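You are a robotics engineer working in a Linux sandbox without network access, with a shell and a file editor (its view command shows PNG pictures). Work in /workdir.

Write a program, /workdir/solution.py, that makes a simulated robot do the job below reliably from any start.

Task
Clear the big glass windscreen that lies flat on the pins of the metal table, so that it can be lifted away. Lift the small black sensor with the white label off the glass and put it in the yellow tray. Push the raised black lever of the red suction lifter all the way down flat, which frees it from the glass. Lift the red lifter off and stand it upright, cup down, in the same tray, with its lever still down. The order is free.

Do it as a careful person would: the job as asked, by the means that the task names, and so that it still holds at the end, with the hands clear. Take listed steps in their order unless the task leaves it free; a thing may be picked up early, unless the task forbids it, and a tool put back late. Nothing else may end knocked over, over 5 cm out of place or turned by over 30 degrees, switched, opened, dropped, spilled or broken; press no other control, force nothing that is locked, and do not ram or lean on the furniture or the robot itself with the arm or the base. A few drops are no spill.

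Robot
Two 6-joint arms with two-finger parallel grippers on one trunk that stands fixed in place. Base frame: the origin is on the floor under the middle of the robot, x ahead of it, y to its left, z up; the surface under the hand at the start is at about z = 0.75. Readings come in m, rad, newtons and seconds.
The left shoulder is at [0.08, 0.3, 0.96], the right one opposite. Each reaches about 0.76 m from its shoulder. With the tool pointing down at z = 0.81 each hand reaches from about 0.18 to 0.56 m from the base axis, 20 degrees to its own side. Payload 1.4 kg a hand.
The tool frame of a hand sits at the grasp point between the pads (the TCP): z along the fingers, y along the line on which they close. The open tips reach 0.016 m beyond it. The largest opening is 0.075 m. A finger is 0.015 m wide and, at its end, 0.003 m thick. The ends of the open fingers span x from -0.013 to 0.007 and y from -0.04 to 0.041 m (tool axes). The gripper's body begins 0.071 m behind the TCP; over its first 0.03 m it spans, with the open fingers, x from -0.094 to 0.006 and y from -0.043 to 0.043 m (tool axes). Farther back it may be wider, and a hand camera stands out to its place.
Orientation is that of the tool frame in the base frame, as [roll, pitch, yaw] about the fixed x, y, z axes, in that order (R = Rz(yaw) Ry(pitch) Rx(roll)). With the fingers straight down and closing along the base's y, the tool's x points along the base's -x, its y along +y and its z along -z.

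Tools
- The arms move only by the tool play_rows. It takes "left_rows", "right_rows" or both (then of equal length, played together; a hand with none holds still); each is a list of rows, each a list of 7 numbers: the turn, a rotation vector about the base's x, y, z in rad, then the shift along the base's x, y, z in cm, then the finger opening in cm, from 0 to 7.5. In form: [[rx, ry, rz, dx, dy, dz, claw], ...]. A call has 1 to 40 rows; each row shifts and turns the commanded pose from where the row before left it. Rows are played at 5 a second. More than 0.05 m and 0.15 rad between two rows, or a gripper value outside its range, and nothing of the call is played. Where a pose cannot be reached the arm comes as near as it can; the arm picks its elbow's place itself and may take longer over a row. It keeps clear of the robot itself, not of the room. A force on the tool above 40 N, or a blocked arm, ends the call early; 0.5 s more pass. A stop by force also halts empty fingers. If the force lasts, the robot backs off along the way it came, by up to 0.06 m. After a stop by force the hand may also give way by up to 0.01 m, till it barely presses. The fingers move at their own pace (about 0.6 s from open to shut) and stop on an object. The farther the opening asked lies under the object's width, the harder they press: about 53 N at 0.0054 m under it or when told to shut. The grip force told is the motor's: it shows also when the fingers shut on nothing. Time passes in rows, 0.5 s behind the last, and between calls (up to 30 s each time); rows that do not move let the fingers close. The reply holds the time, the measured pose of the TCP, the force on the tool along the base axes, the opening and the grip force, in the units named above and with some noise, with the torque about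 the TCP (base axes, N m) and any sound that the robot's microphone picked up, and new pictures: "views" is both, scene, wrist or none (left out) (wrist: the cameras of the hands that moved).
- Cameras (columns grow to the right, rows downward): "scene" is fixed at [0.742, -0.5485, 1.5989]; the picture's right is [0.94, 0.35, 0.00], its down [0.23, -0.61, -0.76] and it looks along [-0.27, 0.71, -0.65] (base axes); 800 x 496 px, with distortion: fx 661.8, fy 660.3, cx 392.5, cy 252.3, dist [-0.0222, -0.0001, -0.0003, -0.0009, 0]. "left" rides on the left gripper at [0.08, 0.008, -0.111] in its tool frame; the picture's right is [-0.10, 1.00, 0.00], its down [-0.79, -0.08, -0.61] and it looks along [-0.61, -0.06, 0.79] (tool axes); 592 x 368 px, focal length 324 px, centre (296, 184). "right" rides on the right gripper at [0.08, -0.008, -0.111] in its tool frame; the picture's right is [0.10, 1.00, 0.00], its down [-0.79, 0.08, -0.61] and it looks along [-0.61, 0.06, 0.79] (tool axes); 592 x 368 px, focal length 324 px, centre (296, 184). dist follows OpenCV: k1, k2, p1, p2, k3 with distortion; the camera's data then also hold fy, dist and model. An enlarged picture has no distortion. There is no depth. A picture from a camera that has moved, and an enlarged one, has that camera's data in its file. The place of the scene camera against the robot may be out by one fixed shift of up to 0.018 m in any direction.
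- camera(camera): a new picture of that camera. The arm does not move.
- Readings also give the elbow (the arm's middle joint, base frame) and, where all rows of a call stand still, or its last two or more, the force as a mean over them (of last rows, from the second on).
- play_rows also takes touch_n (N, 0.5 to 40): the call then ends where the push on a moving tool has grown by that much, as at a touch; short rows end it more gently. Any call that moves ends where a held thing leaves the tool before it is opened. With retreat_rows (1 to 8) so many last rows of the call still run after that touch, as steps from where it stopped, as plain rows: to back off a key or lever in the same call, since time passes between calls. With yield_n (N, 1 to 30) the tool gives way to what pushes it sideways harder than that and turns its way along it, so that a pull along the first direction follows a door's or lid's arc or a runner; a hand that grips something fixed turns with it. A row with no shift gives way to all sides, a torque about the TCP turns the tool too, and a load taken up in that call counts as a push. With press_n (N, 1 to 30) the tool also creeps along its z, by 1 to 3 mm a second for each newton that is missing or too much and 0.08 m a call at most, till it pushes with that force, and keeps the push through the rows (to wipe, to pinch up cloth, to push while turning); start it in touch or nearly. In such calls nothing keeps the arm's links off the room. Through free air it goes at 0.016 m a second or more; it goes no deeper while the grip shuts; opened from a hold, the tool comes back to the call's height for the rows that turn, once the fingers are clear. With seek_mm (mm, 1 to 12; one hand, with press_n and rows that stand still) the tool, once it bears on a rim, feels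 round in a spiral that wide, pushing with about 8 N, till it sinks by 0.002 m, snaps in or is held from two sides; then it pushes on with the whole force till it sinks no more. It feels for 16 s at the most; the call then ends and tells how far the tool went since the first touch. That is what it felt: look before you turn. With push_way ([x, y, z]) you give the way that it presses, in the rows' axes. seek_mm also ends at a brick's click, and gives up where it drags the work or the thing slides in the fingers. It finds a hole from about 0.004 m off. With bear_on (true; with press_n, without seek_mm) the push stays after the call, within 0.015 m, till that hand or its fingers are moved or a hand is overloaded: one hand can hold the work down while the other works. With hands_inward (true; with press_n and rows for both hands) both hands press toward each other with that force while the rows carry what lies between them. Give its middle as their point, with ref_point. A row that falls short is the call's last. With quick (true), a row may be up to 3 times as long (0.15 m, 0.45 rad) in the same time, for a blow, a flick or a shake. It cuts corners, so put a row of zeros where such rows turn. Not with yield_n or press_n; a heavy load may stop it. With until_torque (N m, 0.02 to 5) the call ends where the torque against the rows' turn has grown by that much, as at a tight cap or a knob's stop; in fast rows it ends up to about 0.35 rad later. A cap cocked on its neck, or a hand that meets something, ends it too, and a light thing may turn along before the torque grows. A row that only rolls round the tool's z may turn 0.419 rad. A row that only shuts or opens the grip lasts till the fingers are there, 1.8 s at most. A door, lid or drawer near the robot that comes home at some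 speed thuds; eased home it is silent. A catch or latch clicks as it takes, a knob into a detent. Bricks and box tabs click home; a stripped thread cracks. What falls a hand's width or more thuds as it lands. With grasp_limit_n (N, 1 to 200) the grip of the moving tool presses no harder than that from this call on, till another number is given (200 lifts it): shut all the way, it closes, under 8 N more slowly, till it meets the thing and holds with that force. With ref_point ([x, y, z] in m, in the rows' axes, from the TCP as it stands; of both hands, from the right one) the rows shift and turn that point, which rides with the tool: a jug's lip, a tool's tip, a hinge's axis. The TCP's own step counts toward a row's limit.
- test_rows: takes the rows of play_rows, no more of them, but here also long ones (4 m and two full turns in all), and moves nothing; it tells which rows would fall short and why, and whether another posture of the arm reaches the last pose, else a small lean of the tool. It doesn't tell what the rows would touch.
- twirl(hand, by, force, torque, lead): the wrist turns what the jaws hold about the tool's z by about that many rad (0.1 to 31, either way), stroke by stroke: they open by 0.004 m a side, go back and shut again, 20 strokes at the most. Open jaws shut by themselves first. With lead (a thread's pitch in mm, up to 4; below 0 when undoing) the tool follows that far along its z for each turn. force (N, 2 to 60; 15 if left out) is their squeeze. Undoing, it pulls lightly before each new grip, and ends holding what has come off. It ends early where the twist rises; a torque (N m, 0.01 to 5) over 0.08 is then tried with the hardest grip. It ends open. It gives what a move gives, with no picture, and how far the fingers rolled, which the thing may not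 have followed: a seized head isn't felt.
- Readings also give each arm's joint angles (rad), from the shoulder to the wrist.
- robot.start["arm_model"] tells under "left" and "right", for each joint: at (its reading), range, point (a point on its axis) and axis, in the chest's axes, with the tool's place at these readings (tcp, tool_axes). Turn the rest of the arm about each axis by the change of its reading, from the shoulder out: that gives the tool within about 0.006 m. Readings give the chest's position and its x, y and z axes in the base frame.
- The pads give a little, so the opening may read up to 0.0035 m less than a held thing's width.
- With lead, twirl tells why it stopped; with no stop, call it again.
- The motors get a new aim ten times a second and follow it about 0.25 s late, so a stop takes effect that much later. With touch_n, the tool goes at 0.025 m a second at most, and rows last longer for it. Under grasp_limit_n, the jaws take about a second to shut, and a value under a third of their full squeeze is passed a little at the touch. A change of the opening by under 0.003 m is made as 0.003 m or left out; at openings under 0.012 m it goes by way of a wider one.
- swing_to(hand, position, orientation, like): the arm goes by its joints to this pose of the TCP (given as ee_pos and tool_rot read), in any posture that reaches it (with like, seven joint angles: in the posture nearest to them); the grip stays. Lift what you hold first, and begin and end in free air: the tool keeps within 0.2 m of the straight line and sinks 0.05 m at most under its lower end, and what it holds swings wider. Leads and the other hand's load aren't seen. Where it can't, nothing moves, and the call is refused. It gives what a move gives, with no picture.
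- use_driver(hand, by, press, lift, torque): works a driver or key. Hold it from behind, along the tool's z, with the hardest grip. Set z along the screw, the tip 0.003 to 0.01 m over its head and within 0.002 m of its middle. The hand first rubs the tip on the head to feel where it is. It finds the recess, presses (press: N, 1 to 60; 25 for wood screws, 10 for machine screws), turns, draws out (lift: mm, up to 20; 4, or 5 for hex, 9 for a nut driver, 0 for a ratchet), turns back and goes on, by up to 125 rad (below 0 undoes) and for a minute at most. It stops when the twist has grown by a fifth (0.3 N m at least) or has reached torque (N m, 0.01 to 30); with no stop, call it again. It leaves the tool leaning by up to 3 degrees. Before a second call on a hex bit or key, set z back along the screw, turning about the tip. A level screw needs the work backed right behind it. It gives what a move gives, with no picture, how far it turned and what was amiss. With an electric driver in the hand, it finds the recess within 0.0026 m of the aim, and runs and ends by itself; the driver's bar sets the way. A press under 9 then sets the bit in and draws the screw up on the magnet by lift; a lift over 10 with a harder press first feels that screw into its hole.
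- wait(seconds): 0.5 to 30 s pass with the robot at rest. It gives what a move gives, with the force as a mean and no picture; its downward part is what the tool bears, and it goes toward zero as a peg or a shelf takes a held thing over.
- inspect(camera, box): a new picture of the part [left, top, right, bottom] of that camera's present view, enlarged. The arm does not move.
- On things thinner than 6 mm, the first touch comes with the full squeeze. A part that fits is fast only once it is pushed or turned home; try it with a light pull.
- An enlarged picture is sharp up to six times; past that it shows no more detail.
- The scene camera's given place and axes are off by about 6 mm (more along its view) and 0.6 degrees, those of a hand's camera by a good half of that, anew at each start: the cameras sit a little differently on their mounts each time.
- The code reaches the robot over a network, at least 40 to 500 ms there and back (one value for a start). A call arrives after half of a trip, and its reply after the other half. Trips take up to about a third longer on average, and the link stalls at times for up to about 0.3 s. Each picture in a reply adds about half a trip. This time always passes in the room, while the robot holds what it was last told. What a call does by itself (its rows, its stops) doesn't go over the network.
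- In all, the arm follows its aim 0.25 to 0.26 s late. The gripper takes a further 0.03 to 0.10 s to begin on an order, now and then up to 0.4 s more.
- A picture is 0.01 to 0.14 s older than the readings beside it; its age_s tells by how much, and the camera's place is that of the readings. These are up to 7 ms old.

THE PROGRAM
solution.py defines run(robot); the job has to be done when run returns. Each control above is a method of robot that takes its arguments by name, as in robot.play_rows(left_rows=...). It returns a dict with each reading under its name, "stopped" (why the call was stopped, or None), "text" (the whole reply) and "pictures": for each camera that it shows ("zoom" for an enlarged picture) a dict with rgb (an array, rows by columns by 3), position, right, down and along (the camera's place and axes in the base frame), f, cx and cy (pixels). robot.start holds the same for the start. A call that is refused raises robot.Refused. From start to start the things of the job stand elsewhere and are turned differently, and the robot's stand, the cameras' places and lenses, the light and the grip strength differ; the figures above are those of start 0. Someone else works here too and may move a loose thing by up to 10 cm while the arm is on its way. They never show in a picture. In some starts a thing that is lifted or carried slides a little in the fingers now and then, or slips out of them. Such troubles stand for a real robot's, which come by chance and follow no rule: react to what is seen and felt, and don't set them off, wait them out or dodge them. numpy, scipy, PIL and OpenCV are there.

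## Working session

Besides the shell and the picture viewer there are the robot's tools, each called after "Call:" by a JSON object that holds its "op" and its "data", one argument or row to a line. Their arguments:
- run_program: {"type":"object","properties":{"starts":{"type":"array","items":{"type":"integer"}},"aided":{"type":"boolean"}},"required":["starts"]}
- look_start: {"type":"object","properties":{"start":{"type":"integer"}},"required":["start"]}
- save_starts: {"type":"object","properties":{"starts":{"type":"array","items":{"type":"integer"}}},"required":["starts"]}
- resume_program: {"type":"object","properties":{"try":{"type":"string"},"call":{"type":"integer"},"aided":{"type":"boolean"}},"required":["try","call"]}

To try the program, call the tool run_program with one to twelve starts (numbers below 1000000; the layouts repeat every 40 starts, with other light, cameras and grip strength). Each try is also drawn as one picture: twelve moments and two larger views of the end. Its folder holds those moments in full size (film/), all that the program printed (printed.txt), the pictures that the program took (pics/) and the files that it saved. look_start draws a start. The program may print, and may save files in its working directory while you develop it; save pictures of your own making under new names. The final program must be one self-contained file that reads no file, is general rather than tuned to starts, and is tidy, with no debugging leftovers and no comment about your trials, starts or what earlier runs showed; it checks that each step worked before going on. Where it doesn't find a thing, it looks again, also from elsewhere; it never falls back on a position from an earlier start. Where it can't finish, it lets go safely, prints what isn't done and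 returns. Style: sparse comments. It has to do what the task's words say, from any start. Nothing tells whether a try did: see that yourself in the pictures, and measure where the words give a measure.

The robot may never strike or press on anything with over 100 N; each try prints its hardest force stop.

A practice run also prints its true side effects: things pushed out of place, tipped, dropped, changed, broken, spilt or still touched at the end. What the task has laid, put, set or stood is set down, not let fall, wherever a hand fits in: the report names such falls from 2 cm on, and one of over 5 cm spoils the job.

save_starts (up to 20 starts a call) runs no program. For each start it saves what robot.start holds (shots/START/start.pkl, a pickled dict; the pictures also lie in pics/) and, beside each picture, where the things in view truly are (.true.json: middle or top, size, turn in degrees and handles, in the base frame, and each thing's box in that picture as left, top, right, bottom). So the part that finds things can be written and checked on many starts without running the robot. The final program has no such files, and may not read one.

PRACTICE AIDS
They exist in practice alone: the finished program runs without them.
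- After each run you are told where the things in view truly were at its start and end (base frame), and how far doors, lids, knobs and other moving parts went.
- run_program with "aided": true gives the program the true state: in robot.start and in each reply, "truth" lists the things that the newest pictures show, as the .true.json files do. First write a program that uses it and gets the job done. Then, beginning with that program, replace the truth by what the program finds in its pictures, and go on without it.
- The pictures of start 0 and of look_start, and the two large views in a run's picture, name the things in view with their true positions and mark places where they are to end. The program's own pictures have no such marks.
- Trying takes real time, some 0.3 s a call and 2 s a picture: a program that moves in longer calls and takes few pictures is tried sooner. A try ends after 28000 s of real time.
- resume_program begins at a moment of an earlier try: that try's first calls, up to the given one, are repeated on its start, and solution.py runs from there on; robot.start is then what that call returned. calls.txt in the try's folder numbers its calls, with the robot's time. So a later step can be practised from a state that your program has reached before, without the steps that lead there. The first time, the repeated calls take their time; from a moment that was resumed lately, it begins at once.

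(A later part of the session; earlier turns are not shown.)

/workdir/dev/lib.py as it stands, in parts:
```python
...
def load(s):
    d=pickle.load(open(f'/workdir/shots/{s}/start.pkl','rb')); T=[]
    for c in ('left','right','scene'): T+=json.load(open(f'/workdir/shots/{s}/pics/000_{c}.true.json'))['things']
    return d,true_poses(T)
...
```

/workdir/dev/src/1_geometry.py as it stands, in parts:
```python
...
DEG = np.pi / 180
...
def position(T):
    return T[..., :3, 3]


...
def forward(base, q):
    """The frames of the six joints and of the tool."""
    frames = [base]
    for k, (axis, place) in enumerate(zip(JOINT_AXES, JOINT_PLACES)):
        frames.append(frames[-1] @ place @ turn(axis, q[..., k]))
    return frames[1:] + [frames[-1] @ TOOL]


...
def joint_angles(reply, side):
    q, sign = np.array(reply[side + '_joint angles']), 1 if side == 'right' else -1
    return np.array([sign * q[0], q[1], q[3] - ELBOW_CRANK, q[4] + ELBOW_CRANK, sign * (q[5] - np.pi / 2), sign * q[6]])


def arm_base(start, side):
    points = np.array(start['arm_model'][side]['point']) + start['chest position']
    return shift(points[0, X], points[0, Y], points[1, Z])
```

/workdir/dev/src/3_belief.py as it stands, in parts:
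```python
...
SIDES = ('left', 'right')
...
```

Call:
{"op": "run_program", "data": {
  "starts": [34,0],
  "aided": true
}}

```text
start 34: the program ran to its end; ended at 720 s after 275 calls; force stops 0; side effects: sensor was dragged, not carried; picture: runs/020_start34/film.png
truly, at the start (base frame, m): rain sensor middle [0.774, 0.028, 0.978], turned 74.0 degrees; kit tray top [0.366, 0.103, 0.754], turned -9.0 degrees; red lifter lever middle [0.654, 0.156, 1.014], turned to 51.9 degrees (shut 0.0, open 52.0); suction lifter middle [0.67, 0.156, 1.005], turned -90.0 degrees; near stop roller middle [0.544, -0.14, 0.901], turned to 0.0 degrees (shut 0.0, open 360.0); kit tray middle [0.366, 0.103, 0.767], turned -9.0 degrees; far stop roller middle [0.544, -0.51, 0.901], turned to 0.0 degrees (shut 0.0, open 360.0); glass feeler middle [0.79, 0.47, 0.88], slid to 0.0108 (shut 0.0, open 0.025)
truly, at the end (base frame, m): rain sensor middle [0.709, 0.067, 0.975], turned 76.0 degrees; kit tray top [0.368, 0.102, 0.754], turned -9.0 degrees; red lifter lever middle [0.37, 0.095, 0.791], turned to -0.0 degrees (shut 0.0, open 52.0); suction lifter middle [0.396, 0.103, 0.802], turned -74.0 degrees
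truly, parts that move: red lifter lever turns from 0 (shut) to 52 (open) degrees: 51.9 at the start, -0 to 51.9 on the way, -0 at the end; near stop roller turns from 0 (shut) to 360 (open) degrees: 0 at the start, 0 to 0 on the way, 0 at the end; far stop roller turns from 0 (shut) to 360 (open) degrees: 0 at the start, 0 to 0 on the way, 0 at the end; glass feeler slides from 0 (shut) to 25 (open) mm: 10.8 at the start, 10.8 to 10.8 on the way, 10.8 at the end
Setback: the left arm was stopped: stopped in row 6 (left hand): the arm was blocked (hand on something outside); the commanded pose is now the measured one.
Setback: the left arm was stopped: stopped in row 6 (left hand): the arm was blocked (hand on something outside); the commanded pose is now the measured one.
Setback: the left arm was stopped: stopped in row 6 (left hand): the arm was blocked (hand on something outside); the commanded pose is now the measured one.
Setback: the left arm was stopped: stopped in row 6 (left hand): the arm was blocked (hand on something outside); the commanded pose is now the measured one.
Setback: the left arm was stopped: stopped in row 6 (left hand): the arm was blocked (hand on something outside); the commanded pose is now the measured one.
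Setback: the left arm was stopped: stopped in row 13 (left hand): the arm was blocked (hand on something outside); the commanded pose is now the measured one.
Setback: the left arm was stopped: stopped in row 6 (left hand): the arm was blocked (hand on something outside); the commanded pose is now the measured one.
Setback: the left arm was stopped: stopped in row 6 (left hand): the arm was blocked (hand on something outside); the commanded pose is now the measured one.
Setback: the left arm was stopped: stopped in row 6 (left hand): the arm was blocked (hand on something outside); the commanded pose is now the measured one.
Setback: the left arm was stopped: stopped in row 6 (left hand): the arm was blocked (hand on something outside); the commanded pose is now the measured one.
Not done: the sensor does not stand in the tray
calls 275 time 718.8 cpu 31

start 0: the program ran to its end; ended at 153 s after 58 calls; force stops 0; side effects: none; picture: runs/020_start0/film.png
truly, at the start (base frame, m): rain sensor middle [0.784, -0.043, 0.98], turned 12.0 degrees; kit tray top [0.369, 0.077, 0.754], turned -63.0 degrees; red lifter lever middle [0.704, 0.106, 1.014], turned to 51.9 degrees (shut 0.0, open 52.0); suction lifter middle [0.72, 0.106, 1.005], turned -90.0 degrees; near stop roller middle [0.594, -0.19, 0.901], turned to 0.0 degrees (shut 0.0, open 360.0); kit tray middle [0.369, 0.077, 0.767], turned -63.0 degrees; far stop roller middle [0.594, -0.56, 0.901], turned to 0.0 degrees (shut 0.0, open 360.0)
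truly, at the end (base frame, m): rain sensor middle [0.784, -0.043, 0.98], turned 12.0 degrees; kit tray top [0.371, 0.075, 0.754], turned -63.0 degrees; red lifter lever middle [0.366, 0.071, 0.791], turned to -0.0 degrees (shut 0.0, open 52.0); suction lifter middle [0.378, 0.046, 0.802], turned -154.0 degrees; near stop roller middle [0.594, -0.19, 0.901], turned to 0.0 degrees (shut 0.0, open 360.0)
truly, parts that move: red lifter lever turns from 0 (shut) to 52 (open) degrees: 51.9 at the start, -0 to 51.9 on the way, -0 at the end; near stop roller turns from 0 (shut) to 360 (open) degrees: 0 at the start, 0 to 0 on the way, 0 at the end; far stop roller turns from 0 (shut) to 360 (open) degrees: 0 at the start, 0 to 0 on the way, 0 at the end; glass feeler slides from 0 (shut) to 25 (open) mm: 10.8 at the start, 10.8 to 10.8 on the way, 10.8 at the end
Setback: the left arm was stopped: stopped in row 6 (left hand): the arm was blocked; the commanded pose is now the measured one.
^^^^^^^^^^^^^^^^
  File "solution.py", line 1019, in viewpoint
    cost = (3 * strain(self.showing(arm, q, marks), 0.3, 1) + strain((eyes[:, Z] - marks[:, Z].mean()) / distance, 0.35, 0.8)
                       ~~~~~~~~~~~~^^^^^^^^^^^^^^^
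  File "solution.py", line 1009, in showing
    return arm.lens.sample(np.minimum(free / 20, 1), apply(inverse(arm.tool(q) @ self.belief.camera(arm.side)), marks)).mean(1)
           ~~~~~~~~~~~~~~~^^^^^^^^^^^^^^^^^^^^^^^^^^^^^^^^^^^^^^^^^^^^^^^^^^^^^^^^^^^^^^^^^^^^^^^^^^^^^^^^^^^^^^^^^^^^^
  File "solution.py", line 232, in sample
    return cv2.remap(image, self.pixels(points).astype(np.float32), None, cv2.INTER_LINEAR)
           ~~~~~~~~~^^^^^^^^^^^^^^^^^^^^^^^^^^^^^^^^^^^^^^^^^^^^^^^^^^^^^^^^^^^^^^^^^^^^^^^
cv2.error: OpenCV(4.12.0) /io/opencv/modules/imgproc/src/imgwarp.cpp:1703: error: (-215:Assertion failed) !_map1.empty() in function 'remap'


calls 58 time 153.3 cpu 9
```

```bash
cd /workdir; grep "slide\|STOP" runs/020_start34/events.txt | sed 's/ l \[.*//; s/  */ /g; s/STOP.*/STOP/; s/^ *[0-9]* [0-9.]* slide//' | sed -n '20,66p' | paste - - ; cat > dev/stops.py <<'E'
exec(open('dev/lib.py').read())
np.set_printoptions(precision=2)
for run in sys.argv[1:]:
    L=pickle.load(open(f'runs/{run}/log.pkl','rb')); k=0
    for p,e in zip(L[1:],L[2:]):
        if e['reply'].get('stopped'):
            side=[s for s in SIDES if s+'_rows' in e['args']][0]; rows=np.array(e['args'][side+'_rows']); base=arm_base(L[0],side); a=e['arms'][side]
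            q0=[joint_angles(x['reply'],side) for x in L[1:e['n']] if side+'_joint angles' in x['reply']][-1]; q1=joint_angles(e['reply'],side)
            n=int(e['reply']['stopped'].split()[3]); P=lambda q:position(forward(base,q)[-1])*1000
            print(run,e['n'],'row',n,'/',len(rows),'cmd',(rows[:n,3:6].sum(0)*10).round(),'rot',(rows[:n,:3].sum(0)/DEG).round(),'lag0',(P(a['aim'])-P(q0)).round(),'moved',(P(q1)-P(q0)).round(),'q',q1,'aim-q',(a['aim']-q0),'F',e['reply'][side+'_force']); k+=1
            if k>4: break
E
python3 dev/stops.py 019_start35 019_start0 020_start0 019_start13 020_start34
```

```text
 [1 1 4] [ 740 47 1001] s [773 29 978] y74 t4	 [0 0 0] [ 738 46 1011] s [773 29 978] y74 t4
 [0 1 4] [ 749 44 1001] s [773 29 978] y74 t4	 [1 1 2] [749 43 999] s [773 29 978] y74 t4
 [1 1 2] [739 47 998] s [763 34 978] y75 t4	 [1 1 4] [ 739 47 1000] s [763 34 978] y75 t4
 [-1 0 -8] [ 736 47 1004] s [763 35 978] y75 t4	 [-1 1 4] [ 749 45 1001] s [763 35 978] y75 t4
 70 205.6 STOP	 [1 2 5] [ 754 48 1001] s [764 34 978] y75 t4
 [1 1 5] [ 754 48 1000] s [764 34 978] y75 t4	 [2 0 3] [744 51 999] s [763 35 978] y75 t4
 [2 0 5] [ 743 51 1001] s [763 35 978] y75 t4	 [ 0 1 -6] [ 741 52 1004] s [763 35 978] y75 t4
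 [1 0 6] [ 753 48 1001] s [763 35 978] y75 t4	 [1 0 3] [753 48 999] s [763 35 978] y75 t4
 [2 1 3] [743 53 998] s [754 40 977] y75 t4	 [3 1 6] [ 744 53 1001] s [754 40 977] y75 t4
 [ 1 1 -2] [ 742 53 1009] s [754 40 977] y75 t4	 [1 0 5] [ 746 52 1000] s [754 40 977] y75 t4
 93 279.7 STOP	 [ 0 -1 5] [ 744 49 1001] s [756 40 977] y75 t4
 [ 1 -1 3] [ 745 49 1000] s [756 40 977] y75 t4	 [ 1 -1 4] [ 734 53 1000] s [755 40 977] y75 t4
 [ 1 -1 4] [ 734 53 1000] s [755 40 977] y75 t4	 [ 0 0 -5] [ 733 54 1006] s [755 40 977] y75 t4
 [ 0 -1 8] [ 743 49 1004] s [755 40 977] y75 t4	 [ 0 -1 2] [743 49 998] s [755 40 977] y75 t4
 [2 0 2] [733 54 998] s [755 40 977] y75 t4	 [1 0 3] [733 54 999] s [755 40 977] y75 t4
 [ 0 1 -7] [ 731 55 1004] s [754 41 977] y75 t4	 [1 0 4] [ 743 51 1000] s [754 41 977] y75 t4
114 334.9 STOP	 [-1 -1 7] [ 743 49 1003] s [755 40 977] y75 t4
 [-1 -1 3] [743 50 999] s [755 40 977] y75 t4	 [ 2 -1 3] [734 54 999] s [755 41 977] y75 t4
 [2 0 4] [ 734 55 1000] s [755 41 977] y75 t4	 [ 0 1 -6] [ 733 56 1005] s [754 41 977] y75 t4
 [-1 0 3] [743 52 999] s [754 41 977] y75 t4	 [-1 0 2] [742 52 998] s [754 41 977] y75 t4
 [1 0 2] [733 56 998] s [745 45 977] y75 t4	 [1 0 3] [733 56 999] s [745 45 977] y75 t4
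 [ 0 0 -6] [ 732 56 1005] s [745 45 977] y75 t4	 [0 0 4] [ 734 56 1000] s [745 45 977] y75 t4
135 382.1 STOP	 [ 1 -1 3] [735 56 998] s [745 45 977] y75 t4
 [ 1 -1 2] [735 56 997] s [745 45 977] y75 t4	
019_start35 71 row 10 / 10 cmd [-5. -6. 13.] rot [ 5. -7. -1.] lag0 [ 2.  9. 28.] moved [-10.  -8. -30.] q [ 0.69  0.91  1.27 -0.24 -0.58 -1.62] aim-q [ 0.   -0.01 -0.02 -0.06 -0.02 -0.02] F [-0.3, 0.5, -0.4]
019_start35 73 row 7 / 7 cmd [11.  9. 77.] rot [  8. -10.   1.] lag0 [ 4.  5. 18.] moved [ 3.  4. 13.] q [ 0.69  0.92  1.27 -0.23 -0.58 -1.62] aim-q [-0.   -0.01 -0.01 -0.04 -0.01 -0.  ] F [0.7, -0.2, -1.2]
019_start35 75 row 7 / 7 cmd [13.  9. 84.] rot [  8. -11.   1.] lag0 [ 4.  2. 13.] moved [ 5.  1. 17.] q [ 0.69  0.91  1.27 -0.23 -0.58 -1.62] aim-q [-0.   -0.01 -0.   -0.03 -0.01 -0.  ] F [-0.4, -0.5, -1.2]
019_start35 77 row 7 / 7 cmd [11. 12. 81.] rot [  8. -11.   1.] lag0 [ 5.  3. 16.] moved [ 5.  3. 15.] q [ 0.69  0.91  1.27 -0.23 -0.58 -1.62] aim-q [-0.   -0.01 -0.01 -0.04 -0.   -0.  ] F [0.4, 0.1, -0.9]
019_start35 79 row 7 / 7 cmd [10. 13. 82.] rot [  8. -11.   1.] lag0 [ 4.  3. 15.] moved [ 5.  4. 15.] q [ 0.69  0.91  1.26 -0.23 -0.58 -1.62] aim-q [-0.   -0.01 -0.01 -0.04 -0.01 -0.01] F [0.0, 0.5, -0.6]
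019_start0 33 row 6 / 6 cmd [-2.  0. 36.] rot [-1. -3. -0.] lag0 [-1. -0. 38.] moved [-1. -1. -0.] q [-0.25  0.68  0.97  0.21 -0.09 -1.74] aim-q [ 0.   -0.03 -0.02 -0.04  0.   -0.01] F [-1.7, 0.5, -1.8]
020_start0 33 row 6 / 6 cmd [-2.  0. 36.] rot [-1. -3. -0.] lag0 [-1. -1. 38.] moved [-0.  1. -0.] q [-0.21  0.69  0.98  0.16  0.05 -1.73] aim-q [-0.   -0.03 -0.02 -0.04 -0.   -0.01] F [-2.0, 0.0, 0.2]
019_start13 39 row 5 / 5 cmd [-11.   4. -44.] rot [ 3.  6. -0.] lag0 [ -1.   3. -20.] moved [ 2. -1.  2.] q [-0.35  1.02  0.61  0.31 -0.34 -1.28] aim-q [0.   0.02 0.01 0.   0.01 0.01] F [1.8, -1.4, -0.1]
020_start34 70 row 6 / 6 cmd [ -22.    7. -105.] rot [ 4. 15.  0.] lag0 [2. 1. 2.] moved [ 3. -1.  6.] q [-0.43  1.17  0.35  0.34 -0.08  1.46] aim-q [ 0.    0.   -0.   -0.01  0.01  0.  ] F [4.4, -2.1, 0.3]
020_start34 93 row 6 / 6 cmd [ -24.    8. -104.] rot [ 4. 15.  0.] lag0 [ 0.  2. -9.] moved [ 3. -1.  6.] q [-0.43  1.12  0.45  0.3  -0.09  1.47] aim-q [ 0.    0.01 -0.01  0.02  0.01  0.  ] F [3.1, -0.7, 0.9]
020_start34 114 row 6 / 6 cmd [ -24.    8. -103.] rot [ 4. 15.  0.] lag0 [ -0.   0. -10.] moved [ 3. -2.  5.] q [-0.44  1.1   0.49  0.28 -0.08  1.47] aim-q [ 0.    0.01  0.01 -0.01  0.    0.  ] F [3.2, -1.9, 0.6]
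020_start34 135 row 6 / 6 cmd [ -25.    9. -102.] rot [ 4. 14.  0.] lag0 [  0.   0. -12.] moved [ 2. -1.  3.] q [-0.43  1.03  0.62  0.23 -0.09  1.48] aim-q [ 0.    0.01  0.01 -0.    0.01 -0.  ] F [0.9, -0.7, 0.7]
020_start34 157 row 6 / 6 cmd [ -25.    9. -101.] rot [ 4. 14.  0.] lag0 [  1.  -0. -12.] moved [ 2. -0.  4.] q [-0.43  1.02  0.63  0.24 -0.09  1.46] aim-q [ 0.    0.02  0.01 -0.02  0.    0.  ] F [0.6, -0.4, 1.0]
```

```bash
cd /workdir && cat dev/build.sh && cat dev/src/1_geometry.py dev/src/5_arm.py
```

```text
#!/bin/sh
cd /workdir; cat dev/src/*.py > solution.py
[ "$1" = final ] || cat dev/debug.py >> solution.py
python3 -c "import solution" && wc -l solution.py
"""Clears the windscreen: the sensor and the released suction lifter go into the yellow tray."""
from collections import Counter, namedtuple
from contextlib import suppress

import cv2
import numpy as np
from scipy.ndimage import binary_fill_holes
from scipy.optimize import least_squares
from scipy.sparse.csgraph import dijkstra
from scipy.spatial.transform import Rotation

DEG = np.pi / 180
X, Y, Z = 0, 1, 2


class Setback(Exception):
    """A step did not work out."""


# ---------------------------------------------------------------- poses (4 x 4, with any leading axes)

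def turn(axis, angle):
    T = np.zeros(np.shape(angle) + (4, 4))
    i, j = (axis + 1) % 3, (axis + 2) % 3
    T[..., axis, axis] = T[..., 3, 3] = 1
    T[..., i, i] = T[..., j, j] = np.cos(angle)
    T[..., j, i] = np.sin(angle)
    T[..., i, j] = -np.sin(angle)
    return T


def shift(x=0.0, y=0.0, z=0.0):
    p = np.stack(np.broadcast_arrays(x, y, z), -1)
    T = np.tile(np.eye(4), p.shape[:-1] + (1, 1))
    T[..., :3, 3] = p
    return T


def position(T):
    return T[..., :3, 3]


def heading(T):
    return np.arctan2(T[..., 1, 0], T[..., 0, 0])


def tilt(T):
    return np.arccos(np.clip(T[..., 2, 2], -1, 1))


def inverse(T):
    return np.linalg.inv(T)


def apply(T, points):
    return points @ np.swapaxes(T[..., :3, :3], -1, -2) + T[..., None, :3, 3]


def placed(T, point, local=(0, 0, 0)):
    """T's orientation, with its point `local` at `point`."""
    offset = np.asarray(point) - (position(T) + np.einsum('...ij,...j->...i', T[..., :3, :3], local))
    return shift(*np.moveaxis(offset, -1, 0)) @ T


def twist(v):
    """The pose for [rotation vector, shift]."""
    T = shift(*np.moveaxis(v[..., 3:], -1, 0))
    T[..., :3, :3] = Rotation.from_rotvec(v[..., :3]).as_matrix()
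    return T


def untwist(T):
    return np.concatenate([Rotation.from_matrix(T[..., :3, :3]).as_rotvec(), position(T)], -1)


def pointing(azimuth, lean, roll=0.0):
    """Fingers leaning from straight down toward `azimuth`."""
    return turn(Z, azimuth) @ turn(Y, np.pi - lean) @ turn(Z, roll)


def raised(T, height):
    return shift(z=height) @ T


def line(A, B, n=12):
    s = np.linspace(0, 1, n)[:, None]
    turned = A @ twist(s * untwist(inverse(A) @ B) * [1, 1, 1, 0, 0, 0])
    return placed(turned, position(A) + s * (position(B) - position(A)))


def grid(*axes):
    return [a.ravel() for a in np.meshgrid(*axes, indexing='ij')]


# ---------------------------------------------------------------- kinematics

UPPER_ARM, FOREARM, WRIST, ELBOW_CRANK = 0.264, 0.25224, 0.0738, 0.2402
JOINT_AXES = (Z, Y, Y, Y, X, Z)
JOINT_PLACES = (shift(), shift(x=0.02), shift(z=UPPER_ARM), shift(z=FOREARM), shift(z=WRIST), shift())
TOOL = shift(0.0441, 0, 0.1667)
JOINT_LOW = np.array([-2.4, -1.4, 0.1, -1.22, -1.4, -1.87])
JOINT_HIGH = np.array([2.4, 1.95, 2.76, 1.7, 1.4, 1.87])


def forward(base, q):
    """The frames of the six joints and of the tool."""
    frames = [base]
    for k, (axis, place) in enumerate(zip(JOINT_AXES, JOINT_PLACES)):
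        frames.append(frames[-1] @ place @ turn(axis, q[..., k]))
    return frames[1:] + [frames[-1] @ TOOL]


def backward(base, T):
    """Joint angles for a tool pose; the elbow comes out straight where the pose is too far."""
    W = inverse(base) @ T @ inverse(TOOL)
    swing = np.arctan2(W[..., 1, 3], W[..., 0, 3])
    M = turn(Z, -swing) @ W
    pitch = np.arctan2(M[..., 0, 2], M[..., 2, 2]) % (2 * np.pi)
    out, up = M[..., 0, 3] - 0.02 - WRIST * np.sin(pitch), M[..., 2, 3] - WRIST * np.cos(pitch)
    elbow = np.arccos(np.clip((out ** 2 + up ** 2 - UPPER_ARM ** 2 - FOREARM ** 2) / (2 * UPPER_ARM * FOREARM), -1, 1))
    shoulder = np.arctan2(out, up) - np.arctan2(FOREARM * np.sin(elbow), UPPER_ARM + FOREARM * np.cos(elbow))
    yaw = -np.arcsin(np.clip(M[..., 1, 2], -1, 1))
    return np.stack([swing, shoulder, elbow, pitch - shoulder - elbow, yaw, np.arctan2(M[..., 1, 0], M[..., 1, 1])], -1)


def leverage(frames, local):
    """Joint torques for one newton that hangs from a point of the tool."""
    point = position(frames[-1] @ shift(*local))
    return np.stack([-np.cross(F[..., :3, axis], point - position(F))[..., 2]
                     for F, axis in zip(frames, JOINT_AXES)], -1)


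def slack(q):
    return np.minimum(q - JOINT_LOW, JOINT_HIGH - q).min(-1)


def joint_angles(reply, side):
    q, sign = np.array(reply[side + '_joint angles']), 1 if side == 'right' else -1
    return np.array([sign * q[0], q[1], q[3] - ELBOW_CRANK, q[4] + ELBOW_CRANK, sign * (q[5] - np.pi / 2), sign * q[6]])


def arm_base(start, side):
    points = np.array(start['arm_model'][side]['point']) + start['chest position']
    return shift(points[0, X], points[0, Y], points[1, Z])


# ---------------------------------------------------------------- one soft arm

STIFFNESS = np.array([80, 80, 80, 12, 10, 10.0])
FRICTION = np.array([0.22, 0.6, 0.35, 0.38, 0.2, 0.28]) * DEG
OPEN = 0.075
PARKED = dict(left=np.array([0.9, -0.5, 1.9, 0.45, 0, 0]), right=np.array([-0.9, -0.5, 1.9, 0.45, 0, 0]))


class Arm:
    def __init__(self, robot, side, belief):
        self.robot, self.side, self.belief = robot, side, belief
        self.base = belief.base[side]
        self.note(robot.start)
        self.goal, self.aim = self.q.copy(), self.q.copy()
        self.way, self.trim = np.zeros(6), np.zeros(6)
        self.claw, self.load = OPEN, 0.0
        self.held, self.hold = None, np.eye(4)
        self.lens = View(robot.start['pictures'][side], None)

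    def state(self):
        """The opening of the fingers, and their cargo."""
        return (self.width, (self.held, self.hold)) if self.held else (self.claw, None)

    def unhidden(self):
        """The part of the camera's picture that the fingers and their cargo leave free."""
        parts = [finger(sign, self.state()[0])[:, :3] for sign in (-1, 1)]
        if self.held:
            parts += [apply(inverse(self.hold), part) for part in BODIES[self.held]]
        return ~self.lens.cover(parts, inverse(self.belief.camera(self.side)))

    def note(self, reply):
        self.q = joint_angles(reply, self.side)
        self.width = reply[self.side + '_gripper_width']

    def tool(self, q=None):
        return self.belief.frames(self.side, self.q if q is None else q, self.load)[-1]

    def solve(self, T):
        return self.belief.readings(self.side, T, self.load)

    def anchor(self):
        """Rows are steps from the commanded pose; this pins that pose down."""
        T = forward(self.base, self.aim)[-1]
        with suppress(self.robot.Refused):
            self.note(self.robot.swing_to(hand=self.side, position=position(T).tolist(),
                                          orientation=Rotation.from_matrix(T[:3, :3]).as_euler('xyz').tolist()))

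    def send(self, aims, rest=1):
        aims = np.vstack([self.aim, np.clip(aims, JOINT_LOW - 0.03, JOINT_HIGH + 0.03)])
        T = forward(self.base, aims)[-1]
        parts = 1 + np.maximum(np.linalg.norm(np.diff(position(T), axis=0), axis=1) // 0.045,
                               np.abs(np.diff(aims, axis=0)).sum(1) // 0.145).astype(int)
        aims = np.vstack([aims[:1]] + [np.linspace(a, b, n + 1)[1:] for a, b, n in zip(aims, aims[1:], parts)])
        T = forward(self.base, np.vstack([aims] + [aims[-1]] * rest))[-1]
        rows = np.c_[untwist(T[1:] @ inverse(T[:-1]))[:, :3], 100 * np.diff(position(T), axis=0),
                     np.full(len(T) - 1, 100 * self.claw)]
        for batch in np.array_split(rows, 1 + (len(rows) - 1) // 40):
            reply = self.robot.play_rows(**{self.side + '_rows': batch.tolist()})
            self.note(reply)
            if reply['stopped']:
                self.goal, self.aim = self.q.copy(), self.q.copy()
                self.anchor()
                raise Setback(f'the {self.side} arm was stopped: {reply["stopped"]}')
        self.aim = aims[-1]

    def aims(self, path, force):
        """Commands that make up for the load and for the force that the fingers are to exert."""
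        frames = forward(self.base, path)
        torque = -self.load * leverage(frames, (0, 0, 0))
        for k, (F, axis) in enumerate(zip(frames, JOINT_AXES)):
            torque[:, k] += (np.cross(F[:, :3, axis], position(frames[-1]) - position(F)) * force).sum(-1)
        return path + torque / STIFFNESS + self.trim

    def follow(self, path, pace=0.035, force=(0, 0, 0), rest=1):
        """Runs smoothly through joint readings, at about `pace` metres a row."""
        path = np.vstack([self.goal, path])
        steps = np.linalg.norm(np.diff(position(forward(self.base, path)[-1]), axis=0), axis=1)
        along = np.r_[0, np.cumsum(np.maximum(steps, 0.3 * np.abs(np.diff(path, axis=0)).max(1)) + 1e-9)]
        speed = np.ones(int(along[-1] / pace) + 3)
        speed[0], speed[-2:] = 0.5, (0.6, 0.25)
        marks = np.r_[0, np.cumsum(speed)] * along[-1] / speed.sum()
        path = np.stack([np.interp(marks, along, joint) for joint in path.T], 1)
        ways = []
        for step in np.diff(path, axis=0):
            self.way = np.clip(self.way + step / 0.002, -1, 1)
            ways.append(self.way)
        self.goal = path[-1]
        self.send(self.aims(path[1:], force) + FRICTION * ways, rest)

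    def miss(self):
        return position(self.tool()) - position(self.tool(self.goal))

    def settle(self, within=0.002, tries=4):
        for _ in range(tries):
            if np.linalg.norm(self.miss()) < within:
                break
            error = self.goal - self.q
            way = np.where(np.abs(error) > 0.0015, np.sign(error), self.way)
            self.trim = np.clip(self.trim + np.where(way * self.way > 0, 0.9, 0.3) * error, -0.07, 0.07)
            self.way = way
            self.send(np.linspace(self.aim, self.aims(self.goal[None], (0, 0, 0))[0] + FRICTION * way, 4)[1:])

    def slide(self, *poses, pace=0.012, force=(0, 0, 0)):
        """Moves the tool straight from pose to pose."""
        path = self.solve(np.vstack([line(A, B)[1:] for A, B in zip([self.tool(self.goal), *poses], poses)]))
        if slack(path).min() < 0:
            raise Setback(f'the {self.side} arm cannot reach along its way')
        self.follow(path, pace, force)

    def grip(self, claw):
        self.claw = claw
        self.send(self.aim[None], rest=3)

    def forget_cargo(self):
        self.held, self.hold, self.load = None, np.eye(4), 0.0
```

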